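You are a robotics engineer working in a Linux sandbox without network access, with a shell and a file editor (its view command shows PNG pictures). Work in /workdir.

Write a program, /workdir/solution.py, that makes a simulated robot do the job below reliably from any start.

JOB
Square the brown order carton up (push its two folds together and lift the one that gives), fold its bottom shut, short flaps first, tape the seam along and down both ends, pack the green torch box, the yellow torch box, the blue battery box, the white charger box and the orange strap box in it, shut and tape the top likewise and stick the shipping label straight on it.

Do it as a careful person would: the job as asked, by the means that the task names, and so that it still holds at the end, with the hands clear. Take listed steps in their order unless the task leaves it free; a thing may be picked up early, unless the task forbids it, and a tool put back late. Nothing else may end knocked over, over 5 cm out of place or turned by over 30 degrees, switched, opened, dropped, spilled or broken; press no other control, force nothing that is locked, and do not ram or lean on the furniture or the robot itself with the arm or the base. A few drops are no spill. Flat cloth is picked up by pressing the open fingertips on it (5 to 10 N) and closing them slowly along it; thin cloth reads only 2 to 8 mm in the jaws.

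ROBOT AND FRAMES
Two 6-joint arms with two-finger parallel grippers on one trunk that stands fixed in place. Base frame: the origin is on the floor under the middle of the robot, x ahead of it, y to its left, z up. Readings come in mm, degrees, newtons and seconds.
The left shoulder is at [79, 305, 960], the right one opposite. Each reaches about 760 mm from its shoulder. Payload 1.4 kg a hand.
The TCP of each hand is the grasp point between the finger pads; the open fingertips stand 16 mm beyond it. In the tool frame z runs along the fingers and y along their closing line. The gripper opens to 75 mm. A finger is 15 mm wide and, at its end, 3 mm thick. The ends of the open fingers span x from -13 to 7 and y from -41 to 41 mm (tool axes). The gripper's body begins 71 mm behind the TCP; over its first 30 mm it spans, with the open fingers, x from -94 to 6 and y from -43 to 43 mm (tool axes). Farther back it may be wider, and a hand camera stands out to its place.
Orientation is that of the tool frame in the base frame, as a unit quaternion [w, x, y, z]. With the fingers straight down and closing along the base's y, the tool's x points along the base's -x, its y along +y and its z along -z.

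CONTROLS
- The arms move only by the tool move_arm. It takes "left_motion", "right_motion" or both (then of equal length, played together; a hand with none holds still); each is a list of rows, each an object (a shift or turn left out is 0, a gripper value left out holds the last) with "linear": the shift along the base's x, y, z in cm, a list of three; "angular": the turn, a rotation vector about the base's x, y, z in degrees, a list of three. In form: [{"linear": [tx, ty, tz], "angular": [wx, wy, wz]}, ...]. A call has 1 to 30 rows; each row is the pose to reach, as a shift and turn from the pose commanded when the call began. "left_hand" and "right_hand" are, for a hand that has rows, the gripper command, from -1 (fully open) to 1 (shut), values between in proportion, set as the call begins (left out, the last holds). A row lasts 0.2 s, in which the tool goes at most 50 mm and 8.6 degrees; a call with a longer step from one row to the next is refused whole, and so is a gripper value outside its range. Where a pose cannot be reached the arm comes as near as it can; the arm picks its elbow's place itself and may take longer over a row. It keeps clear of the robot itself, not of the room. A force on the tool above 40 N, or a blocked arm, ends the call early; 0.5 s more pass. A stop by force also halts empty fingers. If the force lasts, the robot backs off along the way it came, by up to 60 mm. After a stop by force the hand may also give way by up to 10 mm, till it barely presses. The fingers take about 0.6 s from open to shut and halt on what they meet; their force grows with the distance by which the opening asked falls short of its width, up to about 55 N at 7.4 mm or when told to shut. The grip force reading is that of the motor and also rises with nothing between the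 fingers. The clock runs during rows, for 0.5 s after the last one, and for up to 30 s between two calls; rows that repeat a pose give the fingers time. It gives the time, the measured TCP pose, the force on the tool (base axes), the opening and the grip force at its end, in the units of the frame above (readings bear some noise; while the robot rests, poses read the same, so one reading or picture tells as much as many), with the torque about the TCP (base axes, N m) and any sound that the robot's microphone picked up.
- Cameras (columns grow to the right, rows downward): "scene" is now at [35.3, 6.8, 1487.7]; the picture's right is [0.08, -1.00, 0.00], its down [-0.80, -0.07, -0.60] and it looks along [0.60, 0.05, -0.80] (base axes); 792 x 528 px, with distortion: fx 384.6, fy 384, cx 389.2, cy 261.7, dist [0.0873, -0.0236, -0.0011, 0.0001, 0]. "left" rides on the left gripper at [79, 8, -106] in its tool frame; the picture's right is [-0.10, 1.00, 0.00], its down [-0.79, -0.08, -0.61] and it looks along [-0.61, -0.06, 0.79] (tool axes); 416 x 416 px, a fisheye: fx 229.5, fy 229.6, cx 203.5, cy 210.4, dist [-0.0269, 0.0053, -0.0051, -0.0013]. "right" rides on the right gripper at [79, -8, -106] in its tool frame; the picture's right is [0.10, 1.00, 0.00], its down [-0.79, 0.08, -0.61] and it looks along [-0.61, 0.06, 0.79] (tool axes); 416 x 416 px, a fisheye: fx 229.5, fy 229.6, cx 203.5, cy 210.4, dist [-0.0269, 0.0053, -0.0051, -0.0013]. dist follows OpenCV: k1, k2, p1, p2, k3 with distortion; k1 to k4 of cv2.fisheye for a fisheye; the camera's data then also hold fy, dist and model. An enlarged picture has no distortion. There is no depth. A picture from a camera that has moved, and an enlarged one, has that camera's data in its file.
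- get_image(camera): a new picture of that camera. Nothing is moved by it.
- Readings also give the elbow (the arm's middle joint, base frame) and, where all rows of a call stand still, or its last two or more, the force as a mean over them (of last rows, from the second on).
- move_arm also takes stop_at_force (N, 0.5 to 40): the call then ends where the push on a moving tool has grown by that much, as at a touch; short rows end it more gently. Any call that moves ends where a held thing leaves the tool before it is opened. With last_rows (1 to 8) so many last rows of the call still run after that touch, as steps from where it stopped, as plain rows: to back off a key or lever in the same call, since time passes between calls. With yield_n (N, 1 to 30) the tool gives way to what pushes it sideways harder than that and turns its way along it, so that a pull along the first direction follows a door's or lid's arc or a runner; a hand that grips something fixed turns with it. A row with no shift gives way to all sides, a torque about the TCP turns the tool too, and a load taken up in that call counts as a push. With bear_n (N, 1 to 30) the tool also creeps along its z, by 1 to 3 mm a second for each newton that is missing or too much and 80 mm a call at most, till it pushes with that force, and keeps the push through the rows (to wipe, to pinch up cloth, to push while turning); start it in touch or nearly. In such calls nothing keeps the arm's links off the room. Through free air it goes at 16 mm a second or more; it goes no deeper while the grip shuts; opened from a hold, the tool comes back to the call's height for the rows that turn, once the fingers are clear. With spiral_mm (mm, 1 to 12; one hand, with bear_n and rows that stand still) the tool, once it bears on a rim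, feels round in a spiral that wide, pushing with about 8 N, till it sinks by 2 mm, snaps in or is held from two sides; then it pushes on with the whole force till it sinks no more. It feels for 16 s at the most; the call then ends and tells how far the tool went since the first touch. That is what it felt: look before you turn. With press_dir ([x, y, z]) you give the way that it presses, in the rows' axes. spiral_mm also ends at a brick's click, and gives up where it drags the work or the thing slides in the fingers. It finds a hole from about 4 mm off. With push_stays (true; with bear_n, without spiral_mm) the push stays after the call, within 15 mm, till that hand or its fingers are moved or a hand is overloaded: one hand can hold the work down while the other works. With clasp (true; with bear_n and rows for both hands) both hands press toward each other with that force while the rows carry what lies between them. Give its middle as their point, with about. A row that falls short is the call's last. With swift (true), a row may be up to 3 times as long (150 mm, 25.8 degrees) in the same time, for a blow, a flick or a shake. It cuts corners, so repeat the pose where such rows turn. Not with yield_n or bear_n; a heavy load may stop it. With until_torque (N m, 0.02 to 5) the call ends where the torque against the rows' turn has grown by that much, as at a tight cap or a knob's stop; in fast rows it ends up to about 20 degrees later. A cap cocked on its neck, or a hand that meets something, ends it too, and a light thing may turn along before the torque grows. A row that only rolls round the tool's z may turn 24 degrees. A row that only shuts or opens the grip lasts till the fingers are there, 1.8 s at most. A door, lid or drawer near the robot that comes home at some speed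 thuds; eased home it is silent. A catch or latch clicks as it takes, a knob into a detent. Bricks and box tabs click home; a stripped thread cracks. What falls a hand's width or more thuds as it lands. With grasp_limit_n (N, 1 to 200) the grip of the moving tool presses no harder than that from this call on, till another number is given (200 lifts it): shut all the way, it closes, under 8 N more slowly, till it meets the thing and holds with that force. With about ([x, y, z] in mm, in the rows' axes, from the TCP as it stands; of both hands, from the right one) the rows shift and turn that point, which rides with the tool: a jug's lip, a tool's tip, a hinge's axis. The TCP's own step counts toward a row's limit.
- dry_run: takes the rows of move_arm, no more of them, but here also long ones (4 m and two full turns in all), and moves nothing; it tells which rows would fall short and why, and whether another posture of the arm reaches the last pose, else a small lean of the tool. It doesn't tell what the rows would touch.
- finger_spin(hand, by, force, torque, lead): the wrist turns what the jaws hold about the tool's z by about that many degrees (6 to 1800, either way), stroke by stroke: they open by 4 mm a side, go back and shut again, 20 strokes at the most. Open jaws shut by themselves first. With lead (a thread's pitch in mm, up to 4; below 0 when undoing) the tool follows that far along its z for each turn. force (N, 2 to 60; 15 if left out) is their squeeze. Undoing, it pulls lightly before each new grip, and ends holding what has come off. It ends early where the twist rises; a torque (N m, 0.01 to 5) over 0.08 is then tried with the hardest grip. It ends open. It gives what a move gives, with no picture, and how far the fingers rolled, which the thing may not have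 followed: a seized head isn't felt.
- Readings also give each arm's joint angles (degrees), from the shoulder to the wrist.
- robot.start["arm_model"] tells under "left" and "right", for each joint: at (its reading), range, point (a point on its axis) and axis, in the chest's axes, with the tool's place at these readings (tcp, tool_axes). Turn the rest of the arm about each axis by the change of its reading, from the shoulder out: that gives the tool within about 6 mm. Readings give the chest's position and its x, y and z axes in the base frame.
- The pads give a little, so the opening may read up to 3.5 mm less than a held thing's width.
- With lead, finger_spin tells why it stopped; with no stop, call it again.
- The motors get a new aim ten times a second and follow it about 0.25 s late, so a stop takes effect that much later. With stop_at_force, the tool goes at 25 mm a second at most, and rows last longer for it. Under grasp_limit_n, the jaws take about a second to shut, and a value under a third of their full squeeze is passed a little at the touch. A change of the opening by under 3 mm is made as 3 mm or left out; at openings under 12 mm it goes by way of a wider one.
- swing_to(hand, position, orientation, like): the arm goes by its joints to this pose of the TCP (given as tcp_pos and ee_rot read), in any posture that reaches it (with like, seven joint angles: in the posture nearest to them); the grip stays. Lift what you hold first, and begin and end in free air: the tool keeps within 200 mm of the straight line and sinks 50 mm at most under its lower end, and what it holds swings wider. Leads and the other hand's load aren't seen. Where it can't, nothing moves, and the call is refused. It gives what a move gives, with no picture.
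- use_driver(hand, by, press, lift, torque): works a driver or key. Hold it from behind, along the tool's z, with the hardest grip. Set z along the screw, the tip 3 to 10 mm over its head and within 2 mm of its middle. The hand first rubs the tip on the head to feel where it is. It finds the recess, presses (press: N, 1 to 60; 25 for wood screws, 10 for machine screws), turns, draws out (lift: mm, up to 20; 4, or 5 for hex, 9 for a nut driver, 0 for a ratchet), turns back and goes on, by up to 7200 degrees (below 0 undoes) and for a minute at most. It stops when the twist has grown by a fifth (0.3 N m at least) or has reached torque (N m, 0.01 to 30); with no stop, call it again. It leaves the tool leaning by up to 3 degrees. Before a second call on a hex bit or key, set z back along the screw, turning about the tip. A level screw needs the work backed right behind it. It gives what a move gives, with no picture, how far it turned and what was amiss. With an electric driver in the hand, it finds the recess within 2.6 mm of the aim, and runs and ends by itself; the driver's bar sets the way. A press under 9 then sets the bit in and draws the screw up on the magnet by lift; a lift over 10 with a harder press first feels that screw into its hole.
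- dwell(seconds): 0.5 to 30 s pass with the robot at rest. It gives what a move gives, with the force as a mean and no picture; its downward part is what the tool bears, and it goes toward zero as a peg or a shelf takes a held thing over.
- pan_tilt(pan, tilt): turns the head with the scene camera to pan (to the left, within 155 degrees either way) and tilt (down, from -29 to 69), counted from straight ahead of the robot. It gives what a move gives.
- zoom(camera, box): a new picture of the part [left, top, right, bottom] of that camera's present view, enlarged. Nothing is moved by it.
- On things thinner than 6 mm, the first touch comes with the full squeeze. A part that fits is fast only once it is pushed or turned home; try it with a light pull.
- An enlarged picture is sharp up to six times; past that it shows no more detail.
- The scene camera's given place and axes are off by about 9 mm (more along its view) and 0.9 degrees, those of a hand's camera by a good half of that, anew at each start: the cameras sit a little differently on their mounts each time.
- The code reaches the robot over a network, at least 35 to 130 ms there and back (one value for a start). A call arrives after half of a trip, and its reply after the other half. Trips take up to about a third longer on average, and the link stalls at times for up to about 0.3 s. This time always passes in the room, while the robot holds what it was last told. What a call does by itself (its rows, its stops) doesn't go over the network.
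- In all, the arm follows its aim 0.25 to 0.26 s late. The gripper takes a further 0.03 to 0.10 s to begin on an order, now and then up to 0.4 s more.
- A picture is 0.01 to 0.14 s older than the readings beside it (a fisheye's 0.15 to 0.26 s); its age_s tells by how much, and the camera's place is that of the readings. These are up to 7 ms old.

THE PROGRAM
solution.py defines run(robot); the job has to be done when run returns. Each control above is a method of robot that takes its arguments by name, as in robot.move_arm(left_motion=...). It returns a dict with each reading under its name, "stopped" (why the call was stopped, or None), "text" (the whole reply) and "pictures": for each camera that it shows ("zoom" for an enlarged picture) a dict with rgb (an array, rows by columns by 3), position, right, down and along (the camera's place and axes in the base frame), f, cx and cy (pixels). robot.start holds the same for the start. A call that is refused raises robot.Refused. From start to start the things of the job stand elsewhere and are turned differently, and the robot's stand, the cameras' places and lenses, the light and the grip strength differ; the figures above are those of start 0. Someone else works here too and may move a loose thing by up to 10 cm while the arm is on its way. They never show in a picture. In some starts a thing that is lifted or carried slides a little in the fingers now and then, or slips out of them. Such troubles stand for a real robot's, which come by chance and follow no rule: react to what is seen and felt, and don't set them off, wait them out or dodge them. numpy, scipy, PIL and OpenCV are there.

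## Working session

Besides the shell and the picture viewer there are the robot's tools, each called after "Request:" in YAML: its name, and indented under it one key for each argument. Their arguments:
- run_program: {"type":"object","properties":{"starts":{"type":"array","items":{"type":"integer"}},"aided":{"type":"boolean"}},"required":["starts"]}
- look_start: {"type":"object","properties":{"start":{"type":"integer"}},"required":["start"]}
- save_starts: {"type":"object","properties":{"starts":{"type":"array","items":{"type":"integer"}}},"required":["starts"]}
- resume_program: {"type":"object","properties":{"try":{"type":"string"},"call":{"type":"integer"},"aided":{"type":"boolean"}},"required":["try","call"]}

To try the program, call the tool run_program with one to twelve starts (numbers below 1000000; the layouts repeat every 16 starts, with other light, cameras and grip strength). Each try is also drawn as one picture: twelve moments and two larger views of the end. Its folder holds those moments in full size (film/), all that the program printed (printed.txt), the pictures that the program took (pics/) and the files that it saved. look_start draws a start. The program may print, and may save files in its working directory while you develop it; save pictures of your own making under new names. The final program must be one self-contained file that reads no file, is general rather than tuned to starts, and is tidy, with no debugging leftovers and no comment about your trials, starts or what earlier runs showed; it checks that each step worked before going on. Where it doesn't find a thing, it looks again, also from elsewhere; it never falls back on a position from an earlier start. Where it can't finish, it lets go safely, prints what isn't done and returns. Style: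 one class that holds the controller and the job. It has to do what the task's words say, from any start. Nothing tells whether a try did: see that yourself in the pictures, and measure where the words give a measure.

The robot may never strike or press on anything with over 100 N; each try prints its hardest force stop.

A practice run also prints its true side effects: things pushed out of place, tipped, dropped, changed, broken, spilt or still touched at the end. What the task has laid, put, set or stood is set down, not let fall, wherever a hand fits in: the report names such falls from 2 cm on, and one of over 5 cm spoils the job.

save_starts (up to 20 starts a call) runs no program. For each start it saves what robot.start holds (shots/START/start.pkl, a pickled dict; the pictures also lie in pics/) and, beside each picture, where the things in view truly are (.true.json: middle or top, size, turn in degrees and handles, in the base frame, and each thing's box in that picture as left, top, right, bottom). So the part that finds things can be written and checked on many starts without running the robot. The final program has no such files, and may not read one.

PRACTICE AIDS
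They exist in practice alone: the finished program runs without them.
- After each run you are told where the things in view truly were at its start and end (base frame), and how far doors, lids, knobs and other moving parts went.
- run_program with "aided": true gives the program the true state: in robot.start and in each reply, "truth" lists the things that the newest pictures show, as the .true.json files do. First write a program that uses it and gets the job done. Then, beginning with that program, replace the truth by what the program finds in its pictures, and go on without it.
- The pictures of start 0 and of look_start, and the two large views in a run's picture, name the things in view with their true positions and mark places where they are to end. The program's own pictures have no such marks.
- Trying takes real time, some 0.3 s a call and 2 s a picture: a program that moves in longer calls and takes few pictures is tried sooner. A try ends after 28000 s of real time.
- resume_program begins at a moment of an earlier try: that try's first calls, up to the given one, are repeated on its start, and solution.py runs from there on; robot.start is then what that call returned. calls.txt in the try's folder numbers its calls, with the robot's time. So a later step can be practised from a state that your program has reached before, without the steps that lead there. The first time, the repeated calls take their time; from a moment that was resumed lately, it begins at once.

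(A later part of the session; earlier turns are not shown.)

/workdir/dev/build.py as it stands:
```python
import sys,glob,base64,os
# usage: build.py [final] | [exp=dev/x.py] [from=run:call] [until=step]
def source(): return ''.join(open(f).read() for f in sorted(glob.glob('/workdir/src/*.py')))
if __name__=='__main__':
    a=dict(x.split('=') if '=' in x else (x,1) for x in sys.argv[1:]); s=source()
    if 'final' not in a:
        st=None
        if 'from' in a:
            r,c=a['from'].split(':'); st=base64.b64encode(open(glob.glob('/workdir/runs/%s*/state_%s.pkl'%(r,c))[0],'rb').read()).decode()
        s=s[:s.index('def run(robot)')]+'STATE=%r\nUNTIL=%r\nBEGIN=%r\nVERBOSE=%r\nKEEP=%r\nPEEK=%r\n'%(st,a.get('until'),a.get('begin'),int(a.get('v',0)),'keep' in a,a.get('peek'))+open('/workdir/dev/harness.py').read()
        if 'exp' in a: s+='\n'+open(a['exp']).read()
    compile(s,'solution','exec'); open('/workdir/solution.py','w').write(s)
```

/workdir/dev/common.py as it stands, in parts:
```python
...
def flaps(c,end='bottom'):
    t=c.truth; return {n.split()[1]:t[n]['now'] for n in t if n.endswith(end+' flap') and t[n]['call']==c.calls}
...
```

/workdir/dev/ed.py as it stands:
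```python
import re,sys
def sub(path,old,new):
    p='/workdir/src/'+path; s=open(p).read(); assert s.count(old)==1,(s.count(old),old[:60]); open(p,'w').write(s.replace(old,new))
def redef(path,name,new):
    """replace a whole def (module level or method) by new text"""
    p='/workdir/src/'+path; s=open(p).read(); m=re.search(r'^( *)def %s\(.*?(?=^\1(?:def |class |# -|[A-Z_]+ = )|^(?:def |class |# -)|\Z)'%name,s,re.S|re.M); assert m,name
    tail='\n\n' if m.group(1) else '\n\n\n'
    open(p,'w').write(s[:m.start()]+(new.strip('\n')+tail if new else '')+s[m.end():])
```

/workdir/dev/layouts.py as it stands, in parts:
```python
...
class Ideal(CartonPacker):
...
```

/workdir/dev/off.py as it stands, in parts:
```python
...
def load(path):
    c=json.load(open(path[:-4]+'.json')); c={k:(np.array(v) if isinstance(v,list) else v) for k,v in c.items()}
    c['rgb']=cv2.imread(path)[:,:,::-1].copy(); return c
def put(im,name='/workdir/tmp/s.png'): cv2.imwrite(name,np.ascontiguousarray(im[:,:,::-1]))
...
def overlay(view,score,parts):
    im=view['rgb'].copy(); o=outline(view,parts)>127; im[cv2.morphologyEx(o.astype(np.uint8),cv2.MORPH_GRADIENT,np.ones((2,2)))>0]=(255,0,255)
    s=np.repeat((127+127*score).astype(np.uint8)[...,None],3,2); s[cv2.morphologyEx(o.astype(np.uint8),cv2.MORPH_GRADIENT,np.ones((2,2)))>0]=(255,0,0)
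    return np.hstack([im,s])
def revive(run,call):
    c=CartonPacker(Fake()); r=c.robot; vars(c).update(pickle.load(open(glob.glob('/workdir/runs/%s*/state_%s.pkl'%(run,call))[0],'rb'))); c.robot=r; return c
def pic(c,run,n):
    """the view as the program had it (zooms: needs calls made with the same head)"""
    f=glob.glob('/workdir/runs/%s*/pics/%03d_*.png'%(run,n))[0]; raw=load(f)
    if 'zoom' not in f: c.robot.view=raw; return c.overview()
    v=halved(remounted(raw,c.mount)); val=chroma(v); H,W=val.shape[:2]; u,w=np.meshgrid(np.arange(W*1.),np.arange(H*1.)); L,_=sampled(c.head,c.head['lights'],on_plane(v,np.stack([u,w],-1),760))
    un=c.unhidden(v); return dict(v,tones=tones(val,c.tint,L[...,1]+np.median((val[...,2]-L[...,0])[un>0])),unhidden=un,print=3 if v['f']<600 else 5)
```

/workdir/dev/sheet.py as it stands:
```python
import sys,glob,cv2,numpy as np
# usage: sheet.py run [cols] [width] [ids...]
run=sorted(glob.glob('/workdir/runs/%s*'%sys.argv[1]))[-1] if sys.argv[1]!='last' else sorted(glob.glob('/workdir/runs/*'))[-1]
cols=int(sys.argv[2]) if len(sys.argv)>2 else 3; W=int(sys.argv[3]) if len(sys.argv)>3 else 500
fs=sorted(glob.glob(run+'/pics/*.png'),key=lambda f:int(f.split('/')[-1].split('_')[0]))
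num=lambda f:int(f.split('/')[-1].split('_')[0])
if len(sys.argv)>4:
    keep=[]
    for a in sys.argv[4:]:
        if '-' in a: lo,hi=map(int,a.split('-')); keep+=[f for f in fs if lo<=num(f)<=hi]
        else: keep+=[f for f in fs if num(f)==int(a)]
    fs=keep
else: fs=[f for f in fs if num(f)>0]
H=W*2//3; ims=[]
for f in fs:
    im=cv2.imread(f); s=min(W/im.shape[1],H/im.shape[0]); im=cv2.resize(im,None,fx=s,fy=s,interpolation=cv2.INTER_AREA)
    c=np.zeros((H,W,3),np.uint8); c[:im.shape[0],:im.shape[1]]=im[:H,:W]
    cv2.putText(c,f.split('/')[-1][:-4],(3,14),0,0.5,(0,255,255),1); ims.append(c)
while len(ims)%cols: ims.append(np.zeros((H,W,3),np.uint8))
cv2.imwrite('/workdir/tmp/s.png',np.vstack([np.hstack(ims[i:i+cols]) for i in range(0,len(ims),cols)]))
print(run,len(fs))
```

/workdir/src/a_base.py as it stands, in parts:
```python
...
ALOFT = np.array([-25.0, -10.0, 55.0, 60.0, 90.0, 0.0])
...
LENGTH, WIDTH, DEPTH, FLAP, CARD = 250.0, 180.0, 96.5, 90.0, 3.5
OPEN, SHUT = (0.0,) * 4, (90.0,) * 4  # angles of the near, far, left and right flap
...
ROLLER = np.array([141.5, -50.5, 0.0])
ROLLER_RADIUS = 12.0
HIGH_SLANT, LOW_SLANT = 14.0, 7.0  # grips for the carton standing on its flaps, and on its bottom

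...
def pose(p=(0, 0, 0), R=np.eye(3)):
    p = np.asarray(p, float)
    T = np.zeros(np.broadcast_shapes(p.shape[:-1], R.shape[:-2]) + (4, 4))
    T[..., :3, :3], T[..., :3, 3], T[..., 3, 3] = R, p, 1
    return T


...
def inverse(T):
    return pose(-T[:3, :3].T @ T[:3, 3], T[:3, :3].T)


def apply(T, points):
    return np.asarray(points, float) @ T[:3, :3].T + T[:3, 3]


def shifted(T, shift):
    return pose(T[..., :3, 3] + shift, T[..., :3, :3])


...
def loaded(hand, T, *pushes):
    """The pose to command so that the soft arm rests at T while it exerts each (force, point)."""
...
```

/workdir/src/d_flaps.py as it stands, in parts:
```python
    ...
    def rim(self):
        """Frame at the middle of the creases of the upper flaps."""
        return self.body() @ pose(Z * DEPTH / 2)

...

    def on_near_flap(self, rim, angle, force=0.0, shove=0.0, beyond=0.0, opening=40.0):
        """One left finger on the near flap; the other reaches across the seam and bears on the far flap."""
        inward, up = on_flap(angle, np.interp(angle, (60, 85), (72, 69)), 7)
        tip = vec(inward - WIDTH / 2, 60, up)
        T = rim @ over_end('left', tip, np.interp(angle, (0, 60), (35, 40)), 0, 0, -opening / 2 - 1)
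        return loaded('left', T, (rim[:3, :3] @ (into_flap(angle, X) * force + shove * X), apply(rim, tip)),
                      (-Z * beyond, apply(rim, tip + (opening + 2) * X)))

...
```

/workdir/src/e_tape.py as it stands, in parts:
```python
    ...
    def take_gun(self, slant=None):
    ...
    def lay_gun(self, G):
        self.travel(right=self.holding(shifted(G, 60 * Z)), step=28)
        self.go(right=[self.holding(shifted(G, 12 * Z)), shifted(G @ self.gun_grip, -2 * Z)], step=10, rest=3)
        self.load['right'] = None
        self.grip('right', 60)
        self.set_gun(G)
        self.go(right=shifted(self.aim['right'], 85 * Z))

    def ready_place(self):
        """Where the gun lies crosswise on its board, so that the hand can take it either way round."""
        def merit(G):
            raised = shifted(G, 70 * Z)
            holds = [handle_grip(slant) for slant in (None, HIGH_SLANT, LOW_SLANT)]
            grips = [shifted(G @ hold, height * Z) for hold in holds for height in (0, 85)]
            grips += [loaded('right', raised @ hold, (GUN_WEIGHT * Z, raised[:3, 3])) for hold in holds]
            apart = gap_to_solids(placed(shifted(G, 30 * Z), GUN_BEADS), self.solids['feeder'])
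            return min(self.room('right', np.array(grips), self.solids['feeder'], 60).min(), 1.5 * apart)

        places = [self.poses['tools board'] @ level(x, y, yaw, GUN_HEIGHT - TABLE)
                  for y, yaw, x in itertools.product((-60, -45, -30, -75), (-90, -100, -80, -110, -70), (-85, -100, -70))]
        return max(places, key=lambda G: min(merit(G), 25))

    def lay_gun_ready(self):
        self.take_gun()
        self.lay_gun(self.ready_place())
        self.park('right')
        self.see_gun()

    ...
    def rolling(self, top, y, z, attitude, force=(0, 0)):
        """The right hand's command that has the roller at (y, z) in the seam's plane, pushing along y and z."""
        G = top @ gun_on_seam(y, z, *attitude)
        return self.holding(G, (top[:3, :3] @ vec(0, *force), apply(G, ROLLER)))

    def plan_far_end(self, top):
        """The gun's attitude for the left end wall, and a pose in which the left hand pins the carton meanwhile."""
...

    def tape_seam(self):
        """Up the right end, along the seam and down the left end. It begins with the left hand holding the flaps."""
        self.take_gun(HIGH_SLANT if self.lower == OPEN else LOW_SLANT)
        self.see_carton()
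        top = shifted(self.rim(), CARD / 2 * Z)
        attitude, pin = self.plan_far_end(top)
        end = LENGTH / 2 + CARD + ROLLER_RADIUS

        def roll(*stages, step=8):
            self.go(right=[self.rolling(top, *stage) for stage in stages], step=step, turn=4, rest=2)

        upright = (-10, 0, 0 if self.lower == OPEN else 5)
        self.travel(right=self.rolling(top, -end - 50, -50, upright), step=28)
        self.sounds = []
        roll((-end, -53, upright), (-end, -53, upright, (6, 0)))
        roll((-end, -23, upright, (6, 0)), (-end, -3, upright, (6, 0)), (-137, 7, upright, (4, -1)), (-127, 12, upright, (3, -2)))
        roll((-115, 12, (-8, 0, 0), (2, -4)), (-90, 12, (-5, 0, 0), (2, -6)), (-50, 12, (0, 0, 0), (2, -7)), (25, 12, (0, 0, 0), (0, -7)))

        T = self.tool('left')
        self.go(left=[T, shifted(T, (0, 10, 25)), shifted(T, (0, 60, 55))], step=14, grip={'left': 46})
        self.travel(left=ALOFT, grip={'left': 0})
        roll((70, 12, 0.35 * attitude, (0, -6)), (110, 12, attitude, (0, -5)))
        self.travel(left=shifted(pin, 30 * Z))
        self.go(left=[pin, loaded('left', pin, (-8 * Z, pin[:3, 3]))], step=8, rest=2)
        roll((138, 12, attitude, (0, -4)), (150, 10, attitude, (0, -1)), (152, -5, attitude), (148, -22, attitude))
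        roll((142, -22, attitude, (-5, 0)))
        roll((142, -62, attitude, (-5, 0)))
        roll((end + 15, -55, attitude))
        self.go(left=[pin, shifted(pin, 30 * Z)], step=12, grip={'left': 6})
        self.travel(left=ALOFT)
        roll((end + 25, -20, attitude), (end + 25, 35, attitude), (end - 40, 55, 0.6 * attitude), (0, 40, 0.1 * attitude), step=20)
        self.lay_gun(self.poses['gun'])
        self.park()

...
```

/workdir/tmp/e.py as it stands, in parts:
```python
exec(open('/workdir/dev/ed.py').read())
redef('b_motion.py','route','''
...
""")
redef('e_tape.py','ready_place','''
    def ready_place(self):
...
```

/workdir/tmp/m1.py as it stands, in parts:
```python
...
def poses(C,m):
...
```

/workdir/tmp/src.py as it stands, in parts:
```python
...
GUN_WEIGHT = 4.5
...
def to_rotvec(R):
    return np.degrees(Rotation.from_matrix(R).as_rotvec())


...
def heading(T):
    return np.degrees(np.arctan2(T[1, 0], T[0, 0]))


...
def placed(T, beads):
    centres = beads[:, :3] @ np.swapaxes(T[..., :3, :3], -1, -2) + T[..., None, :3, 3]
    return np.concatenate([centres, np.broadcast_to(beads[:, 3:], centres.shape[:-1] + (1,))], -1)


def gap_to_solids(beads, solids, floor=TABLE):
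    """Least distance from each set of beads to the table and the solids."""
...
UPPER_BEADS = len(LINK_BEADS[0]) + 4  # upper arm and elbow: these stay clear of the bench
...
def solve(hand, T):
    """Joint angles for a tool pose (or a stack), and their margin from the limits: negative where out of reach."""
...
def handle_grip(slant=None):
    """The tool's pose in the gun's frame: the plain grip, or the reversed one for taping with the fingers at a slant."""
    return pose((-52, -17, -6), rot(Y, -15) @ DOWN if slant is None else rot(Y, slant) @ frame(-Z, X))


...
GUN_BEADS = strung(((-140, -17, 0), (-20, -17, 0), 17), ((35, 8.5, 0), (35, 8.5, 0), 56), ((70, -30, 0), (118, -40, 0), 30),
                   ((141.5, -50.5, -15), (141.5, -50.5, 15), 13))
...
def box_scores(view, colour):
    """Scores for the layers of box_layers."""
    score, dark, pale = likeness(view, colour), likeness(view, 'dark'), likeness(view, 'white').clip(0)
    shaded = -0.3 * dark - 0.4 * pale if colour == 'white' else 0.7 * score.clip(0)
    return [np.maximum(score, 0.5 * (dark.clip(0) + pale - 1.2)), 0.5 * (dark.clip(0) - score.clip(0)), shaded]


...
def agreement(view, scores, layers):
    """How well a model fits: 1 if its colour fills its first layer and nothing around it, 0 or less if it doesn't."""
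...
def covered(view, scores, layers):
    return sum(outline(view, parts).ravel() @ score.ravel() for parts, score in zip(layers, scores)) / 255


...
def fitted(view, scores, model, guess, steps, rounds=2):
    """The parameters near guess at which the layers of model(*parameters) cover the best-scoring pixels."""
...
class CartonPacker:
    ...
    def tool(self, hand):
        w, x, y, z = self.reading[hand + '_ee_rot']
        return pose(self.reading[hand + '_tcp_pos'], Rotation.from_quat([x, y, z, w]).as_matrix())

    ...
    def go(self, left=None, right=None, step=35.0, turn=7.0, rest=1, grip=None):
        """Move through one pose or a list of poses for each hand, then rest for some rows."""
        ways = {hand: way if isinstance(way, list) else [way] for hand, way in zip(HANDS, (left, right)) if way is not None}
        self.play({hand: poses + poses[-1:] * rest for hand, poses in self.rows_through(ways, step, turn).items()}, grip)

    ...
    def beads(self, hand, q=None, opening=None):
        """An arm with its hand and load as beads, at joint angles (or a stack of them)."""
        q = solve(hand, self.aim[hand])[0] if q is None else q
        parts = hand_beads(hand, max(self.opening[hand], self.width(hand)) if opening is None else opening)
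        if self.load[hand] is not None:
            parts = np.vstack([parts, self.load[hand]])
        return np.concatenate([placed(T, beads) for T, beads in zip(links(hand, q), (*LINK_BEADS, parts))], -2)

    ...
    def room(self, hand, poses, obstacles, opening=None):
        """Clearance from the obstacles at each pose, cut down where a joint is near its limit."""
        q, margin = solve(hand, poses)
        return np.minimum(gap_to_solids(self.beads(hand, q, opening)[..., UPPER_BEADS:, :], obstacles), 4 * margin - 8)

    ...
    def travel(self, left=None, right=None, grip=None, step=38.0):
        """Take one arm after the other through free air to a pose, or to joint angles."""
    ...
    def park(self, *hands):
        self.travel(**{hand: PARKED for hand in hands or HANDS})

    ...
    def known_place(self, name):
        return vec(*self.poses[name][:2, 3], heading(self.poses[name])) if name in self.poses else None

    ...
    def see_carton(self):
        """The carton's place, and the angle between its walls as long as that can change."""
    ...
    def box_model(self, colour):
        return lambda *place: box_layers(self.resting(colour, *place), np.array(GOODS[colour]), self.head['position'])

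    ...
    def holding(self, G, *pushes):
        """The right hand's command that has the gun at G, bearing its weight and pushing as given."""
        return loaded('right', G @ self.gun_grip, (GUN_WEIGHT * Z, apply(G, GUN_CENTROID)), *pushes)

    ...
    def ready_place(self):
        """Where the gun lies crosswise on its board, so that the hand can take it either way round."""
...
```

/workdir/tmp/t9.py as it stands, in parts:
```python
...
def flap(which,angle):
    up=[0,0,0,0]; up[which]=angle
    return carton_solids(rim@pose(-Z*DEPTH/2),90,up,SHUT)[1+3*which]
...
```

```bash
cd /workdir && cat > tmp/p.py <<'E'
exec(open('dev/ed.py').read())
sub('a_base.py',"ROLLER_RADIUS = 12.0\n","AT_WALL = LENGTH / 2 + CARD + 12.0  # how far the roller's axis is from the carton's middle on an end wall\n")
redef('e_tape.py','rips','''
    def roll(self, top, *stages, step=8):
        """Take the gun through stages, each as rolling takes it. Returns the y and z that the roller got to."""
        self.go(right=[self.rolling(top, *stage) for stage in stages], step=step, turn=4, rest=2)
        return apply(inverse(top) @ self.tool('right') @ inverse(self.gun_grip), ROLLER)[1:]

    def tape_right_end(self, top):
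        """Press the tape's end on the right wall and roll up over the edge. Returns top, moved to where the wall was felt."""
        upright = (-10, 0, 0 if self.lower == OPEN else 5)
        for force in (6, 7.5, 9):
            self.travel(right=self.rolling(top, -AT_WALL - 50, -50, upright), step=28)
            self.sounds = []
            y, _ = self.roll(top, (-AT_WALL, -53, upright), (-AT_WALL, -53, upright, (force, 0)))
            felt = top @ pose(Y * np.clip(y + AT_WALL - 3, -12, 15))
            self.roll(felt, (-AT_WALL, -23, upright, (6, 1)), (-AT_WALL, -3, upright, (5.5, 1.5)))
            for lift in (1.5, 3, 4.5):
                y, z = self.roll(felt, (-137, 8, upright, (3.5, lift)), (-127, 12, upright, (2.5, lift - 2)))
                if y > -126 and z > 5:
                    break
            else:
                raise RuntimeError('the roller does not come over the edge')
            if 'rip' in self.sounds:
                return felt
            self.roll(felt, (-AT_WALL - 30, 30, upright), step=20)
        raise RuntimeError('the tape does not stick')

    def tape_left_end(self, top, attitude):
        """Roll over the left edge and down the wall."""
        for further in (0, 7, 14):
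            _, z = self.roll(top, (138 + further, 12, attitude, (0, -4)), (150 + further, 10, attitude, (0, -1)),
                             (152 + further, -5, attitude), (148 + further, -22, attitude))
            if z < -4:
                break
        else:
            raise RuntimeError('the roller does not come over the edge')
        self.roll(top, (142, -22, attitude, (-5, 0)))
        self.roll(top, (142, -62, attitude, (-5, 0)))
        self.roll(top, (AT_WALL + 15, -55, attitude))
''')
redef('e_tape.py','tape_seam','''
    def tape_seam(self):
        """Up the right end, along the seam and down the left end. It begins with the left hand holding the flaps."""
        self.take_gun(HIGH_SLANT if self.lower == OPEN else LOW_SLANT)
        self.see_carton()
        top = shifted(self.rim(), CARD / 2 * Z)
        attitude, pin = self.plan_far_end(top)
        pin = inverse(top) @ pin
        top = self.tape_right_end(top)
        self.roll(top, (-112, 12, (-8, 0, 0), (2, -4)), (-90, 12, (-5, 0, 0), (2, -6)), (-50, 12, (0, 0, 0), (2, -7)), (25, 12, (0, 0, 0), (0, -7)))

        T = self.tool('left')
        self.go(left=[T, shifted(T, (0, 10, 25)), shifted(T, (0, 60, 55))], step=14, grip={'left': 46})
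        self.travel(left=ALOFT, grip={'left': 0})
        self.see_carton()
        top = shifted(self.rim(), CARD / 2 * Z)
        pin = top @ pin
        self.roll(top, (70, 12, 0.35 * attitude, (0, -6)), (110, 12, attitude, (0, -5)))
        self.travel(left=shifted(pin, 30 * Z))
        self.go(left=[pin, loaded('left', pin, (-8 * Z, pin[:3, 3]))], step=8, rest=2)
        self.tape_left_end(top, attitude)
        self.go(left=[pin, shifted(pin, 30 * Z)], step=12, grip={'left': 6})
        self.travel(left=ALOFT)
        self.roll(top, (AT_WALL + 25, -20, attitude), (AT_WALL + 25, 35, attitude), (100, 55, 0.6 * attitude), (0, 40, 0.1 * attitude), step=20)
        self.lay_gun(self.poses['gun'])
        self.park()
''')
sub('d_flaps.py','''    def on_near_flap(self, rim, angle, force=0.0, shove=0.0, beyond=0.0, opening=40.0):
        """One left finger on the near flap; the other reaches across the seam and bears on the far flap."""''','''    def on_near_flap(self, rim, angle, force=0.0, shove=0.0, beyond=0.0, opening=40.0):
        """One left finger on the near flap; the other reaches across the seam, bears on the far flap and braces against the gun."""''')
sub('d_flaps.py',"(-Z * beyond, apply(rim, tip + (opening + 2) * X)))","(-beyond * (Z + 0.3 * rim[:3, 1]), apply(rim, tip + (opening + 2) * X)))")
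E
python3 tmp/p.py && grep -n "ROLLER_RADIUS" src/*.py; python3 dev/build.py from=101_start0:114 begin=6 until=7 exp=tmp/x.py peek=roll 2>&1 | tail -1; grep -n "fold_flaps:1279\|#11[0-7] " runs/101_start0/log.txt | cut -c1-180
```

```text
FileNotFoundError: [Errno 2] No such file or directory: 'tmp/x.py'
154:#110 zoom close_up:794<locate:847 (([345.0, -1.0, 879.0], -90.0, 90), 'kbf 90.3 kw 88.8 fbf 49.1 lbf 90 lw 91.2 rbf 90 rtf 0.9 rw 91.2')
155:#110 see_carton [438.8   1.8  -0.2] 92.7 ('err', array([ 1.8,  1.8, -0.8]), 0.2, 91.2)
156:#111 push:1220<fold_long_flap:1228 l p [435.6  73.9 967.9] lag [  8.    8.6 -17.7] F [-4.3 -0.5  3.6] w 40.4 q [ 19  22  88  49  45 -62]
157:#112 zoom close_up:794<locate:847 (([345.0, -1.0, 879.0], -90.0, 90), 'kbf 90.3 kw 88.8 fbf 69 lbf 90 lw 91.2 rbf 90 rtf 0.9 rw 91.2')
158:#112 see_carton [438.9   1.8  -0.2] 92.7 ('err', array([ 1.9,  1.8, -0.8]), 0.3, 91.2)
159:#113 push:1220<fold_long_flap:1229 l p [439.4  77.2 941.1] lag [-13.8  17.  -39.4] F [-0.6 -0.1  8.6] w 40.2 q [ 19  24  90  46  46 -62]
160:#114 zoom close_up:794<locate:847 (([345.0, -1.0, 879.0], -90.0, 90), 'kbf 90.3 kw 88.8 fbf 90.3 lbf 90 ltf 1.4 lw 91.2 rbf 90 rw 91.2')
161:#114 see_carton [438.8   2.9  -0.1] 92.7 ('err', array([ 1.8,  2.9, -0.8]), 0.3, 91.2)
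162:#115 fold_flaps:1279<main:1815 l p [436.4  77.  939.5] lag [-29.4  31.5 -59.1] F [-1. -1. 14.] w 40.3 q [ 19  24  90  46  45 -62]
163:#116 fold_flaps:1281<main:1815 r p [ 461.6 -104.4 1016.5] lag [-0.3 -0.5  2.9] F [0.5 0.7 0.2] w 0.0 q [ 15  30  63  72  47 -69]
164:#117 zoom close_up:794<locate:847 (([344.0, -1.0, 879.0], -90.0, 90), 'kbf 90.3 kw 88.8 fbf 90.3 lbf 90 ltf 1.4 lw 91.2 rbf 90 rw 91.2')
165:#117 see_carton [438.   -0.4  -0.1] 90.0 ('err', array([ 2. , -0.4, -0.8]), 0.4, 91.2)
166:#117 STEP 6 tape the bottom t=210
```

```bash
cd /workdir && cat dev/layouts.py; grep -vE "zoom|get_image" runs/101_start2/log.txt | cut -c1-200 | tail -32; grep -E "see_box|order" runs/101_start1/log.txt | cut -c1-200
```

```text
"""true layouts from shots -> a packer with ideal arms and no vision"""
exec(open('/workdir/dev/off.py').read())
def truth_of(s):
    t=[]
    for cam in ('scene','left','right'):
        u=json.load(open('/workdir/shots/%d/pics/000_%s.true.json'%(s,cam))); t+=u if isinstance(u,list) else u['things']
    return {x['name']:x for x in t}
LAY=[(515,127,-10),(390,179,7),(449,233,10),(529,130,0),(508,77,4),(439,130,19),(402,84,13),(435,132,9),(418,232,-5),(398,126,3),(502,228,12),(515,173,-1),(413,76,-11),(493,126,-5),(378,103,1),(336,176,-8)]
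CARDS=json.load(open('/workdir/dev/cards.json')) if os.path.exists('/workdir/dev/cards.json') else {}
class Ideal(CartonPacker):
    def __init__(c,s):
        super().__init__(Fake()); c.robot.hook=c.check; c.opening={h:0 for h in HANDS}; T=truth_of(s); c.worst={}; c.skip=()
        l=T['shipping label']; L=c.poses['label']=level(*l['centre'][:2],wrap(l['yaw']+90,180),823); c.set_gun(L@pose((-67,155.5,-46))); c.poses['gun home']=c.poses['gun']
        c.solids['feeder']=[solid(L,(26,0,-38),(114,116,76)),solid(L,(0,0,0),(*LABEL_SIZE,2))]
        for k in GOODS:
            t=[x for n,x in T.items() if n.startswith(k)][0]; c.poses[k]=level(*t['centre'][:2],t['yaw'],t['centre'][2]); c.solids[k]=[solid(c.poses[k],(0,0,0),GOODS[k])]
        g,y=c.poses['green'][:3,3],c.poses['yellow'][:3,3]; p=g+120*unit(y-g)
        c.poses['order board']=level(*p[:2],heading(c.poses['green'])); c.poses['tools board']=L@pose((-65,70,-83))
        for n,size in (('order board',(210,320,8)),('tools board',(340,270,8))): c.solids[n]=[solid(c.poses[n],(0,0,4),size)]
        c.solids['card']=[sign_solid(level(*CARDS.get(str(s),(LAY[s][0]+250,80,0))))]
        x,y,w=LAY[s]; c.set_carton((*apply(level(x,y,w),(0,-90,0))[:2],w)); c.head=dict(position=vec(35,0,1488))
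    def check(c,hands):
        f=sys._getframe(3)
        while f.f_code.co_name in('call','send','play','go','go_both','grip','squeeze','roll'): f=f.f_back
        w=c.worst.setdefault('%s:%d'%(f.f_code.co_name,(f.f_back if f.f_code.co_name=='travel' else f).f_lineno),{})
        def low(k,v):
            if v<w.get(k,1e9): w[k]=v
        B={}
        for h in HANDS:
            q,m=solve(h,c.robot.T[h]); B[h]=c.beads(h,q,c.opening[h])
            if h in hands:
                low('ik',m)
                for n,sol in c.solids.items():
                    if n not in c.skip and (n!='carton' or f.f_code.co_name=='travel'): low(n,gap_to_solids(B[h][UPPER_BEADS:]+(0,0,1000,0),[(shifted(T,1000*Z),s) for T,s in sol]))
        low('arms',gap_to_beads(B['left'],B['right'])-20)
    def report(c,limit=12):
        out='; '.join('%s: %s'%(n,' '.join('%s=%.0f'%kv for kv in w.items() if kv[1]<(5 if kv[0]=='ik' else limit))) for n,w in c.worst.items() if any(v<(5 if k=='ik' else limit) for k,v in w.items())); c.worst={}; return out
for _n in dir(CartonPacker):
    if _n.startswith('see_'): setattr(Ideal,_n,lambda *a,**k:None)
Ideal.box_has_moved=lambda *a:False
def attempt(c,f,*a,**k):
    try: f(*a,**k)
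    except RuntimeError as e:
        import traceback; c.worst['ERR %s %s'%(e,[(x.name,x.lineno) for x in traceback.extract_tb(e.__traceback__)[1:]])]={'ik':-99}
_w=CartonPacker.width
Ideal.width=lambda c,h:max(_w(c,h),getattr(c,'fakew',{}).get(h,0))
def gun_step(c,f,*a,**k):
    c.fakew={'right':23}; attempt(c,f,*a,**k); c.fakew={}
#0 STEP 0 find the things t=0
#1 travel:758<survey:990 l p [ 116.2  567.3 1048.1] lag [-0.2 -0.3  0.8] F [ 0.4  0.4 -1. ] w 0.0 q [-75   0  88  80  90 -20]
#2 travel:758<survey:990 r p [ 114.9 -565.7 1048.5] lag [ 1.  -1.2  0.4] F [ 0.8 -0.6  1. ] w 0.0 q [-75   0  88  80  90 -20]
#17 see_carton [468.4 140.5   9.8] 2.0 None
#19 see_carton [466.5 143.5   9.8] 2.0 None
#21 see_gun gun [ 516.5 -160.9  777. ] err [1.5 0.1 0. ] 1.0
#23 see_label label [ 569.8 -322.6  823. ] err [ 1.8 -0.6  0. ] 0.2
#25 see_box green [383.  492.9 776. ] err [ 1.  -0.1  0. ] 0.5
#27 see_box yellow [471.3 508.8 776. ] err [ 0.3 -0.2  0. ] 0.6
#29 see_box blue [560.2 472.1 759. ] err [1.2 0.1 0. ] 0.2
#31 see_box white [541.9 575.3 765. ] err [1.9 0.3 0. ] 0.9
#33 see_box orange [619.  535.1 760. ] err [ 1.  -0.9  0. ] 0.1
#35 order (array([2.1, 1.4]), np.float64(0.1)) tools [ 511.5 -247. ] -4.7 label in board [ 64.4 -70.5  83. ] card [822.1 148.8 862.9]
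#35 STEP 1 lay the tape gun ready t=18
#36 see_gun gun [ 516.3 -160.9  777. ] err [1.3 0.1 0. ] 0.9
#37 travel:758<take_gun:1296 r p [ 464.5 -172.5  859.9] lag [-1.4 -1.8 -3.9] F [-0.6  0.1  0.9] w 60.5 q [17 33 89 44 95 21]
#38 see_gun gun [ 516.7 -161.3  777. ] err [ 1.7 -0.3  0. ] 0.8
#39 descend:668<take_gun:1300 r p [ 465.9 -172.3  813.4] lag [-2.8 -2.  -2.4] F [0.3 0.2 0.3] w 60.5 q [17 37 93 35 95 21]
#40 descend:671<take_gun:1300 r p [ 461.5 -174.   791.6] lag [-1.2 -2.3 -3.1] F [-0.5  1.   1. ] w 60.5 q [17 39 96 30 95 21]
#41 descend:671<take_gun:1300 r p [ 461.  -174.9  771.1] lag [-0.7 -1.4 -2.6] F [-0.9  0.3  0.1] w 60.5 q [17 41 98 27 95 21]
#42 grip:664<take_gun:1301 r p [ 461.1 -175.   770. ] lag [-0.9 -1.3 -1.5] F [-1.1 -1.4 -1. ] w 22.0 q [17 41 98 26 95 21]
#43 take_gun:1306<lay_gun_ready:1336 r p [ 461.3 -174.9  836.5] lag [19.1  5.4 20.8] F [ 0.4 -0.2 -4.2] w 21.8 q [17 34 93 39 95 21]
#43 FAILED RuntimeError('the right arm does not reach that far') travel:752<lay_gun:1314<lay_gun_ready:1337<go:1802<work:1721<main:1815
#43 END step 1 t=47 cpu=15
#25 see_box green [486.8 435.  776. ] err [-0.2 -2.   0. ] -0.6
#27 see_box yellow [569.3 476.7 776. ] err [ 2.3 -1.3  0. ] -0.7
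#29 see_box blue [528.6 889.7 759. ] err [-133.4  422.7    0. ] 13.6
#31 see_box white [605.5 553.1 765. ] err [-10.5  -6.9   0. ] -0.7
#33 see_box orange [701.7 542.4 760. ] err [-0.3 -2.6  0. ] -0.5
#35 order None tools [ 472.2 -298.4] 5.0 label in board [ 64.4 -70.   83. ] card [790.5  87.3 862.9]
#180 see_box green [495.8 441.2 776. ] err [  9.8 -16.8   0. ] 2.2
```

```bash
cd /workdir && cat > tmp/r2.py <<'E'
exec(open('dev/layouts.py').read())
for s in range(16):
    c=Ideal(s); G=c.ready_place(); B=c.poses['tools board']; raised=shifted(G,70*Z); o=[]
    for slant in (None,HIGH_SLANT,LOW_SLANT):
        h=handle_grip(slant); P=np.array([G@h,shifted(G@h,85*Z),loaded('right',raised@h,(GUN_WEIGHT*Z,raised[:3,3]))]); q,m=solve('right',P)
        o.append((m.round().astype(int).tolist(),q[m.argmin()].round().astype(int).tolist(),int(gap_to_solids(c.beads('right',q,60)[:,UPPER_BEADS:],c.solids['feeder'],0).min())))
    print(s,B[:2,3].round(),round(heading(B)),apply(inverse(B),G[:3,3])[:2],round(heading(G)-heading(B)),o[:2],int(gap_to_solids(placed(shifted(G,30*Z),GUN_BEADS),c.solids['feeder'])))
E
python3 tmp/r2.py; ls runs/101_start1/pics | grep png | head -40 | tr '\n' ' '
```

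```text
0 [ 568. -349.] -2 [-100.  -75.] -110 [([15, 15, 14], [-9, 36, 84, 61, 106, 104], 51), ([42, 32, 35], [-9, 35, 86, 56, 76, -76], 49)] 11
1 [ 471. -296.] 5 [-100.  -60.] -90 [([36, 36, 36], [-3, 12, 122, 42, 106, 82], 70), ([21, 21, 20], [-2, 12, 121, 47, 77, -98], 72)] 11
2 [ 509. -247.] -5 [-70. -60.] -90 [([14, 14, 14], [8, 26, 101, 55, 106, 104], 41), ([42, 38, 41], [9, 25, 102, 50, 76, -76], 43)] 11
3 [ 560. -340.] 0 [-70. -60.] -100 [([24, 24, 24], [-6, 38, 82, 59, 106, 94], 34), ([32, 28, 32], [-6, 37, 82, 60, 76, -86], 34)] 11
4 [ 496. -404.] -7 [-70. -45.] -110 [([14, 14, 13], [-13, 29, 96, 56, 106, 105], 31), ([43, 37, 40], [-13, 27, 98, 51, 76, -75], 31)] 11
5 [ 510. -340.] 0 [-70. -30.] -100 [([20, 20, 20], [-2, 27, 99, 53, 106, 98], 41), ([36, 36, 36], [-2, 26, 100, 52, 76, -82], 49)] 11
6 [ 456. -395.] -3 [-70. -45.] -110 [([19, 19, 18], [-14, 21, 109, 51, 106, 100], 31), ([38, 38, 38], [-14, 20, 111, 45, 78, -80], 31)] 11
7 [ 500. -346.] -5 [-85. -60.] -90 [([31, 31, 30], [-7, 21, 109, 47, 106, 88], 55), ([26, 26, 26], [-7, 21, 109, 48, 77, -92], 57)] 11
8 [ 405. -293.] 0 [-100.  -60.] -110 [([7, 7, 7], [1, 4, 131, 49, 105, 111], 54), ([34, 42, 41], [1, 14, 141, 19, 77, -68], 54)] 11
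9 [ 415. -350.] 7 [-70. -60.] -90 [([41, 46, 48], [-14, 19, 134, 21, 104, 68], 41), ([7, 7, 6], [-14, 10, 124, 49, 78, -112], 43)] 11
10 [ 567. -253.] -1 [-100.  -60.] -90 [([21, 21, 21], [6, 31, 93, 56, 106, 97], 70), ([36, 34, 35], [6, 30, 93, 54, 76, -82], 72)] 11
11 [ 506. -305.] -6 [-70. -60.] -90 [([22, 22, 22], [0, 24, 104, 51, 106, 96], 41), ([34, 34, 34], [0, 24, 105, 48, 78, -84], 43)] 11
12 [ 466. -392.] -2 [-70. -60.] -90 [([43, 41, 43], [-17, 18, 112, 47, 104, 75], 41), ([13, 13, 13], [-16, 20, 110, 51, 78, -105], 43)] 11
13 [ 564. -349.] -1 [-100.  -60.] -100 [([24, 24, 24], [-8, 32, 91, 55, 106, 94], 63), ([32, 32, 32], [-7, 32, 91, 56, 76, -86], 63)] 11
14 [ 474. -409.] 9 [-100.  -60.] -110 [([39, 39, 39], [-22, 20, 110, 44, 106, 79], 54), ([17, 17, 17], [-22, 22, 108, 51, 78, -101], 54)] 11
15 [ 424. -302.] 3 [-100.  -30.] -80 [([32, 39, 39], [2, 13, 143, 21, 105, 79], 71), ([17, 17, 17], [3, 1, 134, 45, 78, -101], 90)] 11
000_left.png 000_right.png 000_scene.png 005_scene.png 007_scene.png 009_scene.png 011_scene.png 013_scene.png 015_scene.png 016_scene.png 017_scene.png 018_zoom.png 019_scene.png 020_zoom.png 021_scene.png 022_zoom.png 023_scene.png 024_zoom.png 025_scene.png 026_zoom.png 027_zoom.png 028_zoom.png 029_zoom.png 030_zoom.png 031_zoom.png 032_zoom.png 033_zoom.png 034_zoom.png 035_zoom.png 036_zoom.png 037_zoom.png 040_zoom.png 054_zoom.png 055_zoom.png 059_zoom.png 082_zoom.png 086_zoom.png 093_zoom.png 097_zoom.png 102_zoom.png 
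```

```bash
cd /workdir && cat > tmp/r3.py <<'E'
exec(open('dev/off.py').read())
c=revive('101_start2',43); G=c.ready_place(); B=c.poses['tools board']
print(apply(inverse(B),G[:3,3])[:2],heading(G)-heading(B),solve('right',G@handle_grip()),solve('right',c.holding(shifted(G,60*Z))), to_rotvec(c.gun_grip[:3,:3]@handle_grip()[:3,:3].T), heading(c.poses['gun']))
E
python3 tmp/r3.py; python3 dev/sheet.py 101_start1 3 420 25 28 29 30 31 32
```

```text
[-100.  -75.] -110.00000000000001 (array([  6.7,  34.7, 108.6,  44.6, 102.8, 122.3]), np.float64(-4.326559163735652)) (array([  7.4,  27.5, 104.4,  56. , 103.3, 123.1]), np.float64(-5.109130864147716)) [ 0.6 -0.4 -0. ] -4.170980400965272
/workdir/runs/101_start1 6
```

```bash
cd /workdir && cat > tmp/p.py <<'E'
exec(open('dev/ed.py').read())
sub('e_tape.py',"""            apart = gap_to_solids(placed(shifted(G, 30 * Z), GUN_BEADS), self.solids['feeder'])
            return min(self.room('right', np.array(grips), self.solids['feeder'], 60).min(), 1.5 * apart)
""","""            q, margin = solve('right', np.array(grips))
            hand, gun = self.beads('right', q, 60)[:, UPPER_BEADS:], placed(G, GUN_BEADS)
            return min(margin.min(), *(gap_to_solids(beads, self.solids['feeder'], floor=0).min() for beads in (hand, gun)))
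""")
sub('e_tape.py',"min(merit(G), 25))","min(merit(G), 22))")
sub('e_tape.py',"""        self.take_gun()
        self.lay_gun(self.ready_place())
""","""        place = self.ready_place()
        self.take_gun()
        self.lay_gun(place)
""")
E
python3 tmp/p.py; sed -i "s/c.solids\['feeder'\])))$/c.solids['feeder'],0)))/" tmp/r2.py; python3 tmp/r2.py | cut -c1-170
```

```text
0 [ 568. -349.] -2 [-85. -60.] -90 [([34, 31, 33], [-7, 34, 88, 57, 105, 84], 55), ([23, 23, 23], [-7, 34, 87, 57, 77, -95], 57)] 29
1 [ 471. -296.] 5 [-85. -60.] -100 [([25, 25, 24], [-2, 17, 115, 47, 106, 94], 49), ([32, 32, 32], [-1, 16, 115, 45, 77, -86], 48)] 35
2 [ 509. -247.] -5 [-85. -60.] -80 [([24, 24, 24], [9, 21, 108, 49, 106, 94], 57), ([32, 32, 32], [9, 21, 109, 47, 77, -86], 66)] 23
3 [ 560. -340.] 0 [-85. -60.] -100 [([24, 24, 24], [-6, 35, 87, 57, 106, 94], 49), ([32, 30, 32], [-6, 34, 87, 58, 76, -86], 48)] 35
4 [ 496. -404.] -7 [-85. -60.] -100 [([27, 27, 27], [-16, 24, 104, 50, 106, 91], 49), ([29, 29, 29], [-16, 24, 105, 49, 77, -89], 48)] 35
5 [ 510. -340.] 0 [-85. -60.] -100 [([25, 25, 25], [-7, 25, 103, 51, 106, 93], 49), ([31, 31, 31], [-7, 24, 104, 49, 77, -87], 48)] 35
6 [ 456. -395.] -3 [-85. -60.] -100 [([33, 33, 32], [-17, 16, 116, 45, 106, 86], 49), ([24, 24, 24], [-17, 17, 115, 47, 77, -94], 48)] 35
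7 [ 500. -346.] -5 [-85. -60.] -90 [([31, 31, 30], [-7, 21, 109, 47, 106, 88], 55), ([26, 26, 26], [-7, 21, 109, 48, 77, -92], 57)] 29
8 [ 405. -293.] 0 [-85. -60.] -90 [([28, 28, 28], [0, 2, 133, 43, 106, 90], 55), ([28, 28, 28], [0, 2, 133, 43, 77, -90], 57)] 29
9 [ 415. -350.] 7 [-85. -60.] -110 [([28, 28, 28], [-13, 9, 125, 44, 106, 90], 39), ([28, 28, 28], [-13, 9, 125, 44, 77, -90], 40)] 42
10 [ 567. -253.] -1 [-85. -60.] -80 [([32, 32, 32], [5, 32, 92, 53, 106, 86], 57), ([25, 25, 25], [6, 32, 92, 55, 77, -93], 66)] 23
11 [ 506. -305.] -6 [-70. -60.] -90 [([22, 22, 22], [0, 24, 104, 51, 106, 96], 41), ([34, 34, 34], [0, 24, 105, 48, 78, -84], 43)] 15
12 [ 466. -392.] -2 [-85. -60.] -100 [([33, 33, 33], [-17, 18, 113, 45, 106, 85], 49), ([24, 24, 23], [-16, 18, 112, 48, 77, -95], 48)] 35
13 [ 564. -349.] -1 [-85. -60.] -100 [([24, 24, 24], [-7, 36, 86, 57, 106, 94], 49), ([32, 30, 32], [-7, 35, 85, 58, 76, -86], 48)] 35
14 [ 474. -409.] 9 [-85. -30.] -110 [([34, 34, 34], [-17, 21, 109, 46, 106, 84], 50), ([23, 23, 23], [-16, 21, 108, 49, 77, -95], 52)] 42
15 [ 424. -302.] 3 [-70. -60.] -90 [([34, 34, 34], [-3, 8, 126, 42, 106, 84], 41), ([22, 22, 22], [-3, 9, 125, 45, 77, -96], 43)] 15
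```

View /workdir/tmp/s.png

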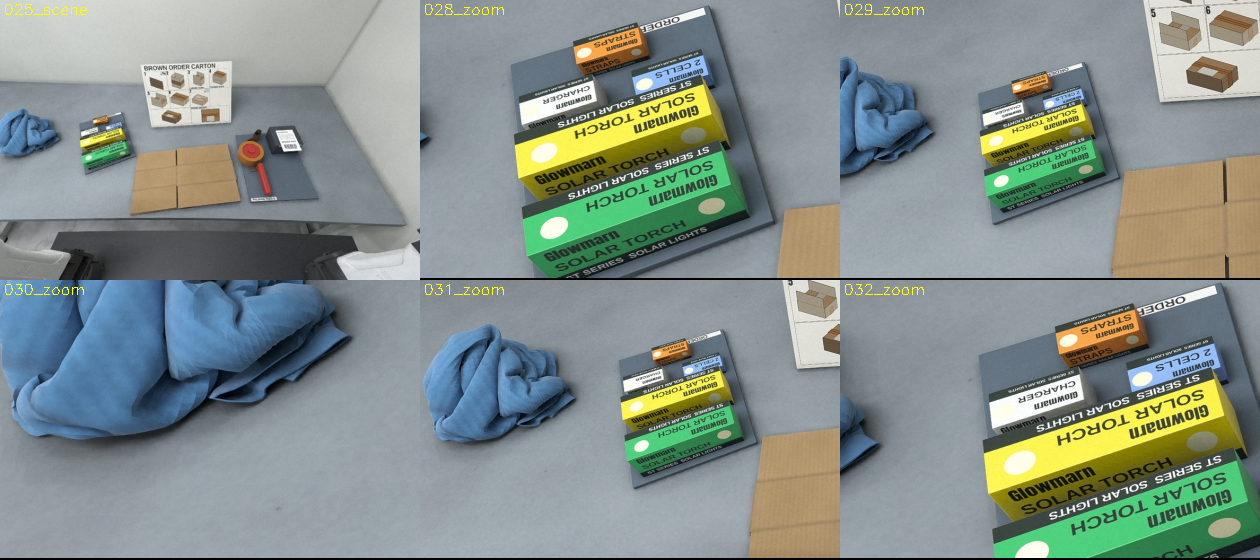

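```bash
cd /workdir && sed -n '/STEP 9/,$p' runs/101_start1/log.txt | sed -E "s/ q \[.*//; s/  +/ /g" | cut -c1-150 | head -24; ls runs/101_start1/pics | grep png | tail -22 | tr '\n' ' '
```

```text
#179 STEP 9 pack the boxes t=377
#180 zoom close_up:794<locate:847 (([466.0, 71.0, 872.0], -86.0, 118), 'kbf 61.6 lbf 88.3 ltf 1.2 lw 90.2 rbf 88 rtf 0 rw 90.2')
#180 see_box green [495.8 441.2 776. ] err [ 9.8 -16.8 0. ] 2.2
#181 travel:758<take_box:1513 l p [492.9 443.4 847.2] lag [ 1.4 0.4 -0.2] F [ 1.5 0.3 -0.3] w 75.1
#182 zoom close_up:794<box_has_moved:948 (([466.0, 71.0, 872.0], -86.0, 118), 'kbf 61.6 kw 89.8 fbf 52.2 rbf 88 rtf 0 rw 90.2')
#182 moved? green False
#183 descend:668<close_on:1492 l p [495.2 443.8 840.2] lag [-1. -0.1 -3.2] F [-0.4 1.4 1.3] w 75.1
#184 descend:671<close_on:1492 l p [492.9 443.6 814.9] lag [ 0.3 0.1 -3.6] F [-0.3 -0.1 1.4] w 75.1
#185 descend:671<close_on:1492 l p [494.1 443.8 791.4] lag [-0.9 -0.1 -2.6] F [-0.7 0.6 0.6] w 75.1
#186 grip:664<close_on:1498 l p [492.9 443.1 789.2] lag [ 0.4 0.6 -0.4] F [-1.5 0. 0.4] w 57.8
#187 take_box:1520<pack_box:1585 l p [490.7 442.2 854.7] lag [3.9 1.7 7.3] F [ 0.1 -0.1 -1.3] w 55.3
#188 zoom close_up:794<locate:847 (([466.0, 71.0, 872.0], -86.0, 118), 'kbf 61.6 kw 89.8 fbf 52.2 rbf 88 rtf 0 rw 90.2')
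#189 zoom close_up:794<guesses:835 (([466.0, 71.0, 872.0], -86.0, 118), 'kbf 61.6 kw 89.8 fbf 52.2 rbf 88 rtf 0 rw 90.2')
#190 zoom close_up:794<locate:847 (([466.0, 71.0, 872.0], -86.0, 118), 'kbf 61.6 kw 89.8 fbf 52.2 rbf 88 rtf 0 rw 90.2')
#191 get_image overview:778<guesses:840 (([466.0, 71.0, 872.0], -86.0, 118), 'kbf 61.6 kw 89.8 fbf 52.2 rbf 88 rtf 0 rw 90.2')
#192 zoom close_up:794<locate:847 (([466.0, 71.0, 872.0], -86.0, 118), 'kbf 61.6 kw 89.8 fbf 52.2 rbf 88 rtf 0 rw 90.2')
#194 get_image overview:778<guesses:840 (([466.0, 71.0, 872.0], -86.0, 118), 'kbf 61.6 kw 89.8 fbf 52.2 rbf 88 rtf 0 rw 90.2')
#196 get_image overview:778<guesses:843 (([466.0, 71.0, 872.0], -86.0, 118), 'kbf 61.6 kw 89.8 fbf 52.2 rbf 88 rtf 0 rw 90.2')
#197 zoom close_up:794<locate:847 (([466.0, 71.0, 872.0], -86.0, 118), 'kbf 61.6 kw 89.8 fbf 52.2 rbf 88 rtf 0 rw 90.2')
#199 get_image overview:778<guesses:840 (([466.0, 71.0, 872.0], -86.0, 118), 'kbf 61.6 kw 89.8 fbf 52.2 rbf 88 rtf 0 rw 90.2')
#201 get_image overview:778<guesses:843 (([466.0, 71.0, 872.0], -86.0, 118), 'kbf 61.6 kw 89.8 fbf 52.2 rbf 88 rtf 0 rw 90.2')
#202 zoom close_up:794<locate:847 (([466.0, 71.0, 872.0], -86.0, 118), 'kbf 61.6 kw 89.8 fbf 52.2 rbf 88 rtf 0 rw 90.2')
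#202 FAILED RuntimeError('the carton is not to be seen') locate:856<see_carton:890<wrapped:1811<pack_box:1586<pack:1610<go:1802
#202 END step 9 t=402 cpu=46
194_zoom.png 198_zoom.png 202_zoom.png 207_zoom.png 208_zoom.png 209_zoom.png 210_scene.png 211_zoom.png 212_zoom.png 214_zoom.png 220_zoom.png 221_zoom.png 222_zoom.png 223_scene.png 224_zoom.png 226_scene.png 228_scene.png 229_zoom.png 231_scene.png 233_scene.png 234_zoom.png 235_scene.png 
```

```bash
cd /workdir && cat > tmp/r4.py <<'E'
exec(open('dev/off.py').read())
import json
def show(run,state,n,col,guess=None):
    c=revive(run,state); v=pic(c,run,n); sc=box_scores(v,col); m=c.box_model(col); g=c.known_place(col)
    p=max((fitted(v,sc,m,g+(0,0,t),(8,8,4)) for t in (0,180)),key=lambda p:covered(v,sc,m(*p)))
    print(g,p,[covered(v,sc,m(*q)) for q in (g,p)],agreement(v,sc,m(*p)))
    return overlay(v,sc[0],m(*p)[0]+m(*p)[1]+m(*p)[2])
put(np.vstack([show('101_start1',179,n,'green') for n in (207,208)]))
E
python3 tmp/r4.py
```

```text
[486.8 435.  116.4] [499.2 438.7 121.5] [np.float32(480.25922), np.float32(671.08514)] 0.846031665802002
[486.8 435.  116.4] [497.4 440.5 121.4] [np.float32(255.89761), np.float32(328.57907)] 0.8361066579818726
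```

View /workdir/tmp/s.png

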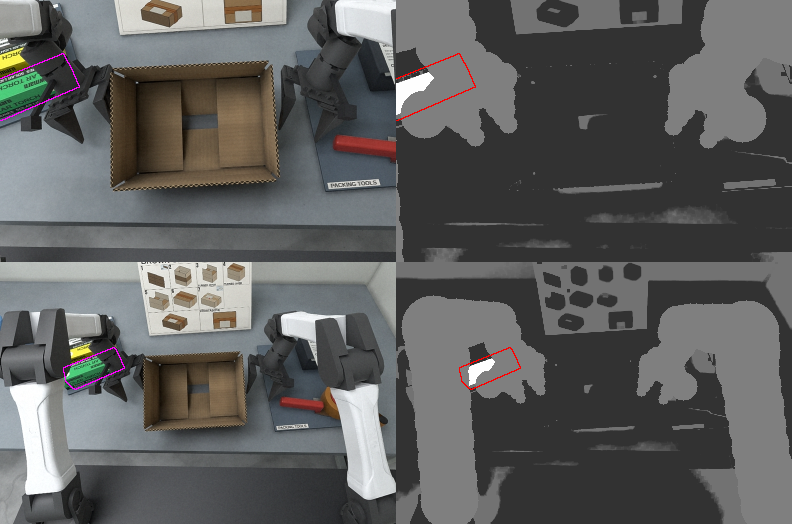

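```bash
cd /workdir && grep -iE "green|yellow|moved|someone|side eff|pushed" runs/101_start1/printed.txt | head; cat runs/101_start1/calls.txt | sed -n '176,184p' | cut -c1-160; ls runs/101_start1/pics | grep png | tr '\n' ' '; python3 - <<'E'
import pickle
for n in (33,126,154,179,180,182,188):
    d=pickle.load(open('/workdir/runs/101_start1/state_%d.pkl'%n,'rb')); print(n,[(k[:6],v['centre'],v['yaw'],v['call']) for k,v in d['truth'].items() if k.startswith(('green t','yellow t'))])
E
```

```text
#180 see_box green [495.8 441.2 776. ] err [  9.8 -16.8   0. ] 2.2
176 377.0 s zoom
177 377.7 s zoom
178 377.9 s get_image
179 378.8 s zoom
180 379.0 s zoom
181 382.6 s move_arm
182 382.7 s zoom
183 383.9 s move_arm
184 385.6 s move_arm
000_left.png 000_right.png 000_scene.png 005_scene.png 007_scene.png 009_scene.png 011_scene.png 013_scene.png 015_scene.png 016_scene.png 017_scene.png 018_zoom.png 019_scene.png 020_zoom.png 021_scene.png 022_zoom.png 023_scene.png 024_zoom.png 025_scene.png 026_zoom.png 027_zoom.png 028_zoom.png 029_zoom.png 030_zoom.png 031_zoom.png 032_zoom.png 033_zoom.png 034_zoom.png 035_zoom.png 036_zoom.png 037_zoom.png 040_zoom.png 054_zoom.png 055_zoom.png 059_zoom.png 082_zoom.png 086_zoom.png 093_zoom.png 097_zoom.png 102_zoom.png 106_zoom.png 111_zoom.png 114_zoom.png 116_zoom.png 119_zoom.png 121_zoom.png 123_zoom.png 125_zoom.png 131_zoom.png 133_zoom.png 135_zoom.png 139_zoom.png 140_zoom.png 142_zoom.png 149_zoom.png 181_zoom.png 185_zoom.png 190_zoom.png 194_zoom.png 198_zoom.png 202_zoom.png 207_zoom.png 208_zoom.png 209_zoom.png 210_scene.png 211_zoom.png 212_zoom.png 214_zoom.png 220_zoom.png 221_zoom.png 222_zoom.png 223_scene.png 224_zoom.png 226_scene.png 228_scene.png 229_zoom.png 231_scene.png 233_scene.png 234_zoom.png 235_scene.png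 33 [('green ', [487.0, 437.0, 776.0], 117.0, 33), ('yellow', [567.0, 478.0, 776.0], 117.0, 33)]
126 [('green ', [487.0, 437.0, 776.0], 117.0, 126), ('yellow', [567.0, 478.0, 776.0], 117.0, 126)]
154 [('green ', [486.0, 458.0, 776.0], 118.0, 154), ('yellow', [567.0, 478.0, 776.0], 116.0, 154)]
179 [('green ', [486.0, 458.0, 776.0], 118.0, 179), ('yellow', [567.0, 478.0, 776.0], 116.0, 179)]
180 [('green ', [486.0, 458.0, 776.0], 118.0, 180), ('yellow', [567.0, 478.0, 776.0], 116.0, 180)]
182 [('green ', [486.0, 458.0, 776.0], 118.0, 182), ('yellow', [567.0, 478.0, 776.0], 116.0, 182)]
188 [('green ', [483.0, 453.0, 835.0], 124.0, 188), ('yellow', [567.0, 478.0, 776.0], 116.0, 188)]
```

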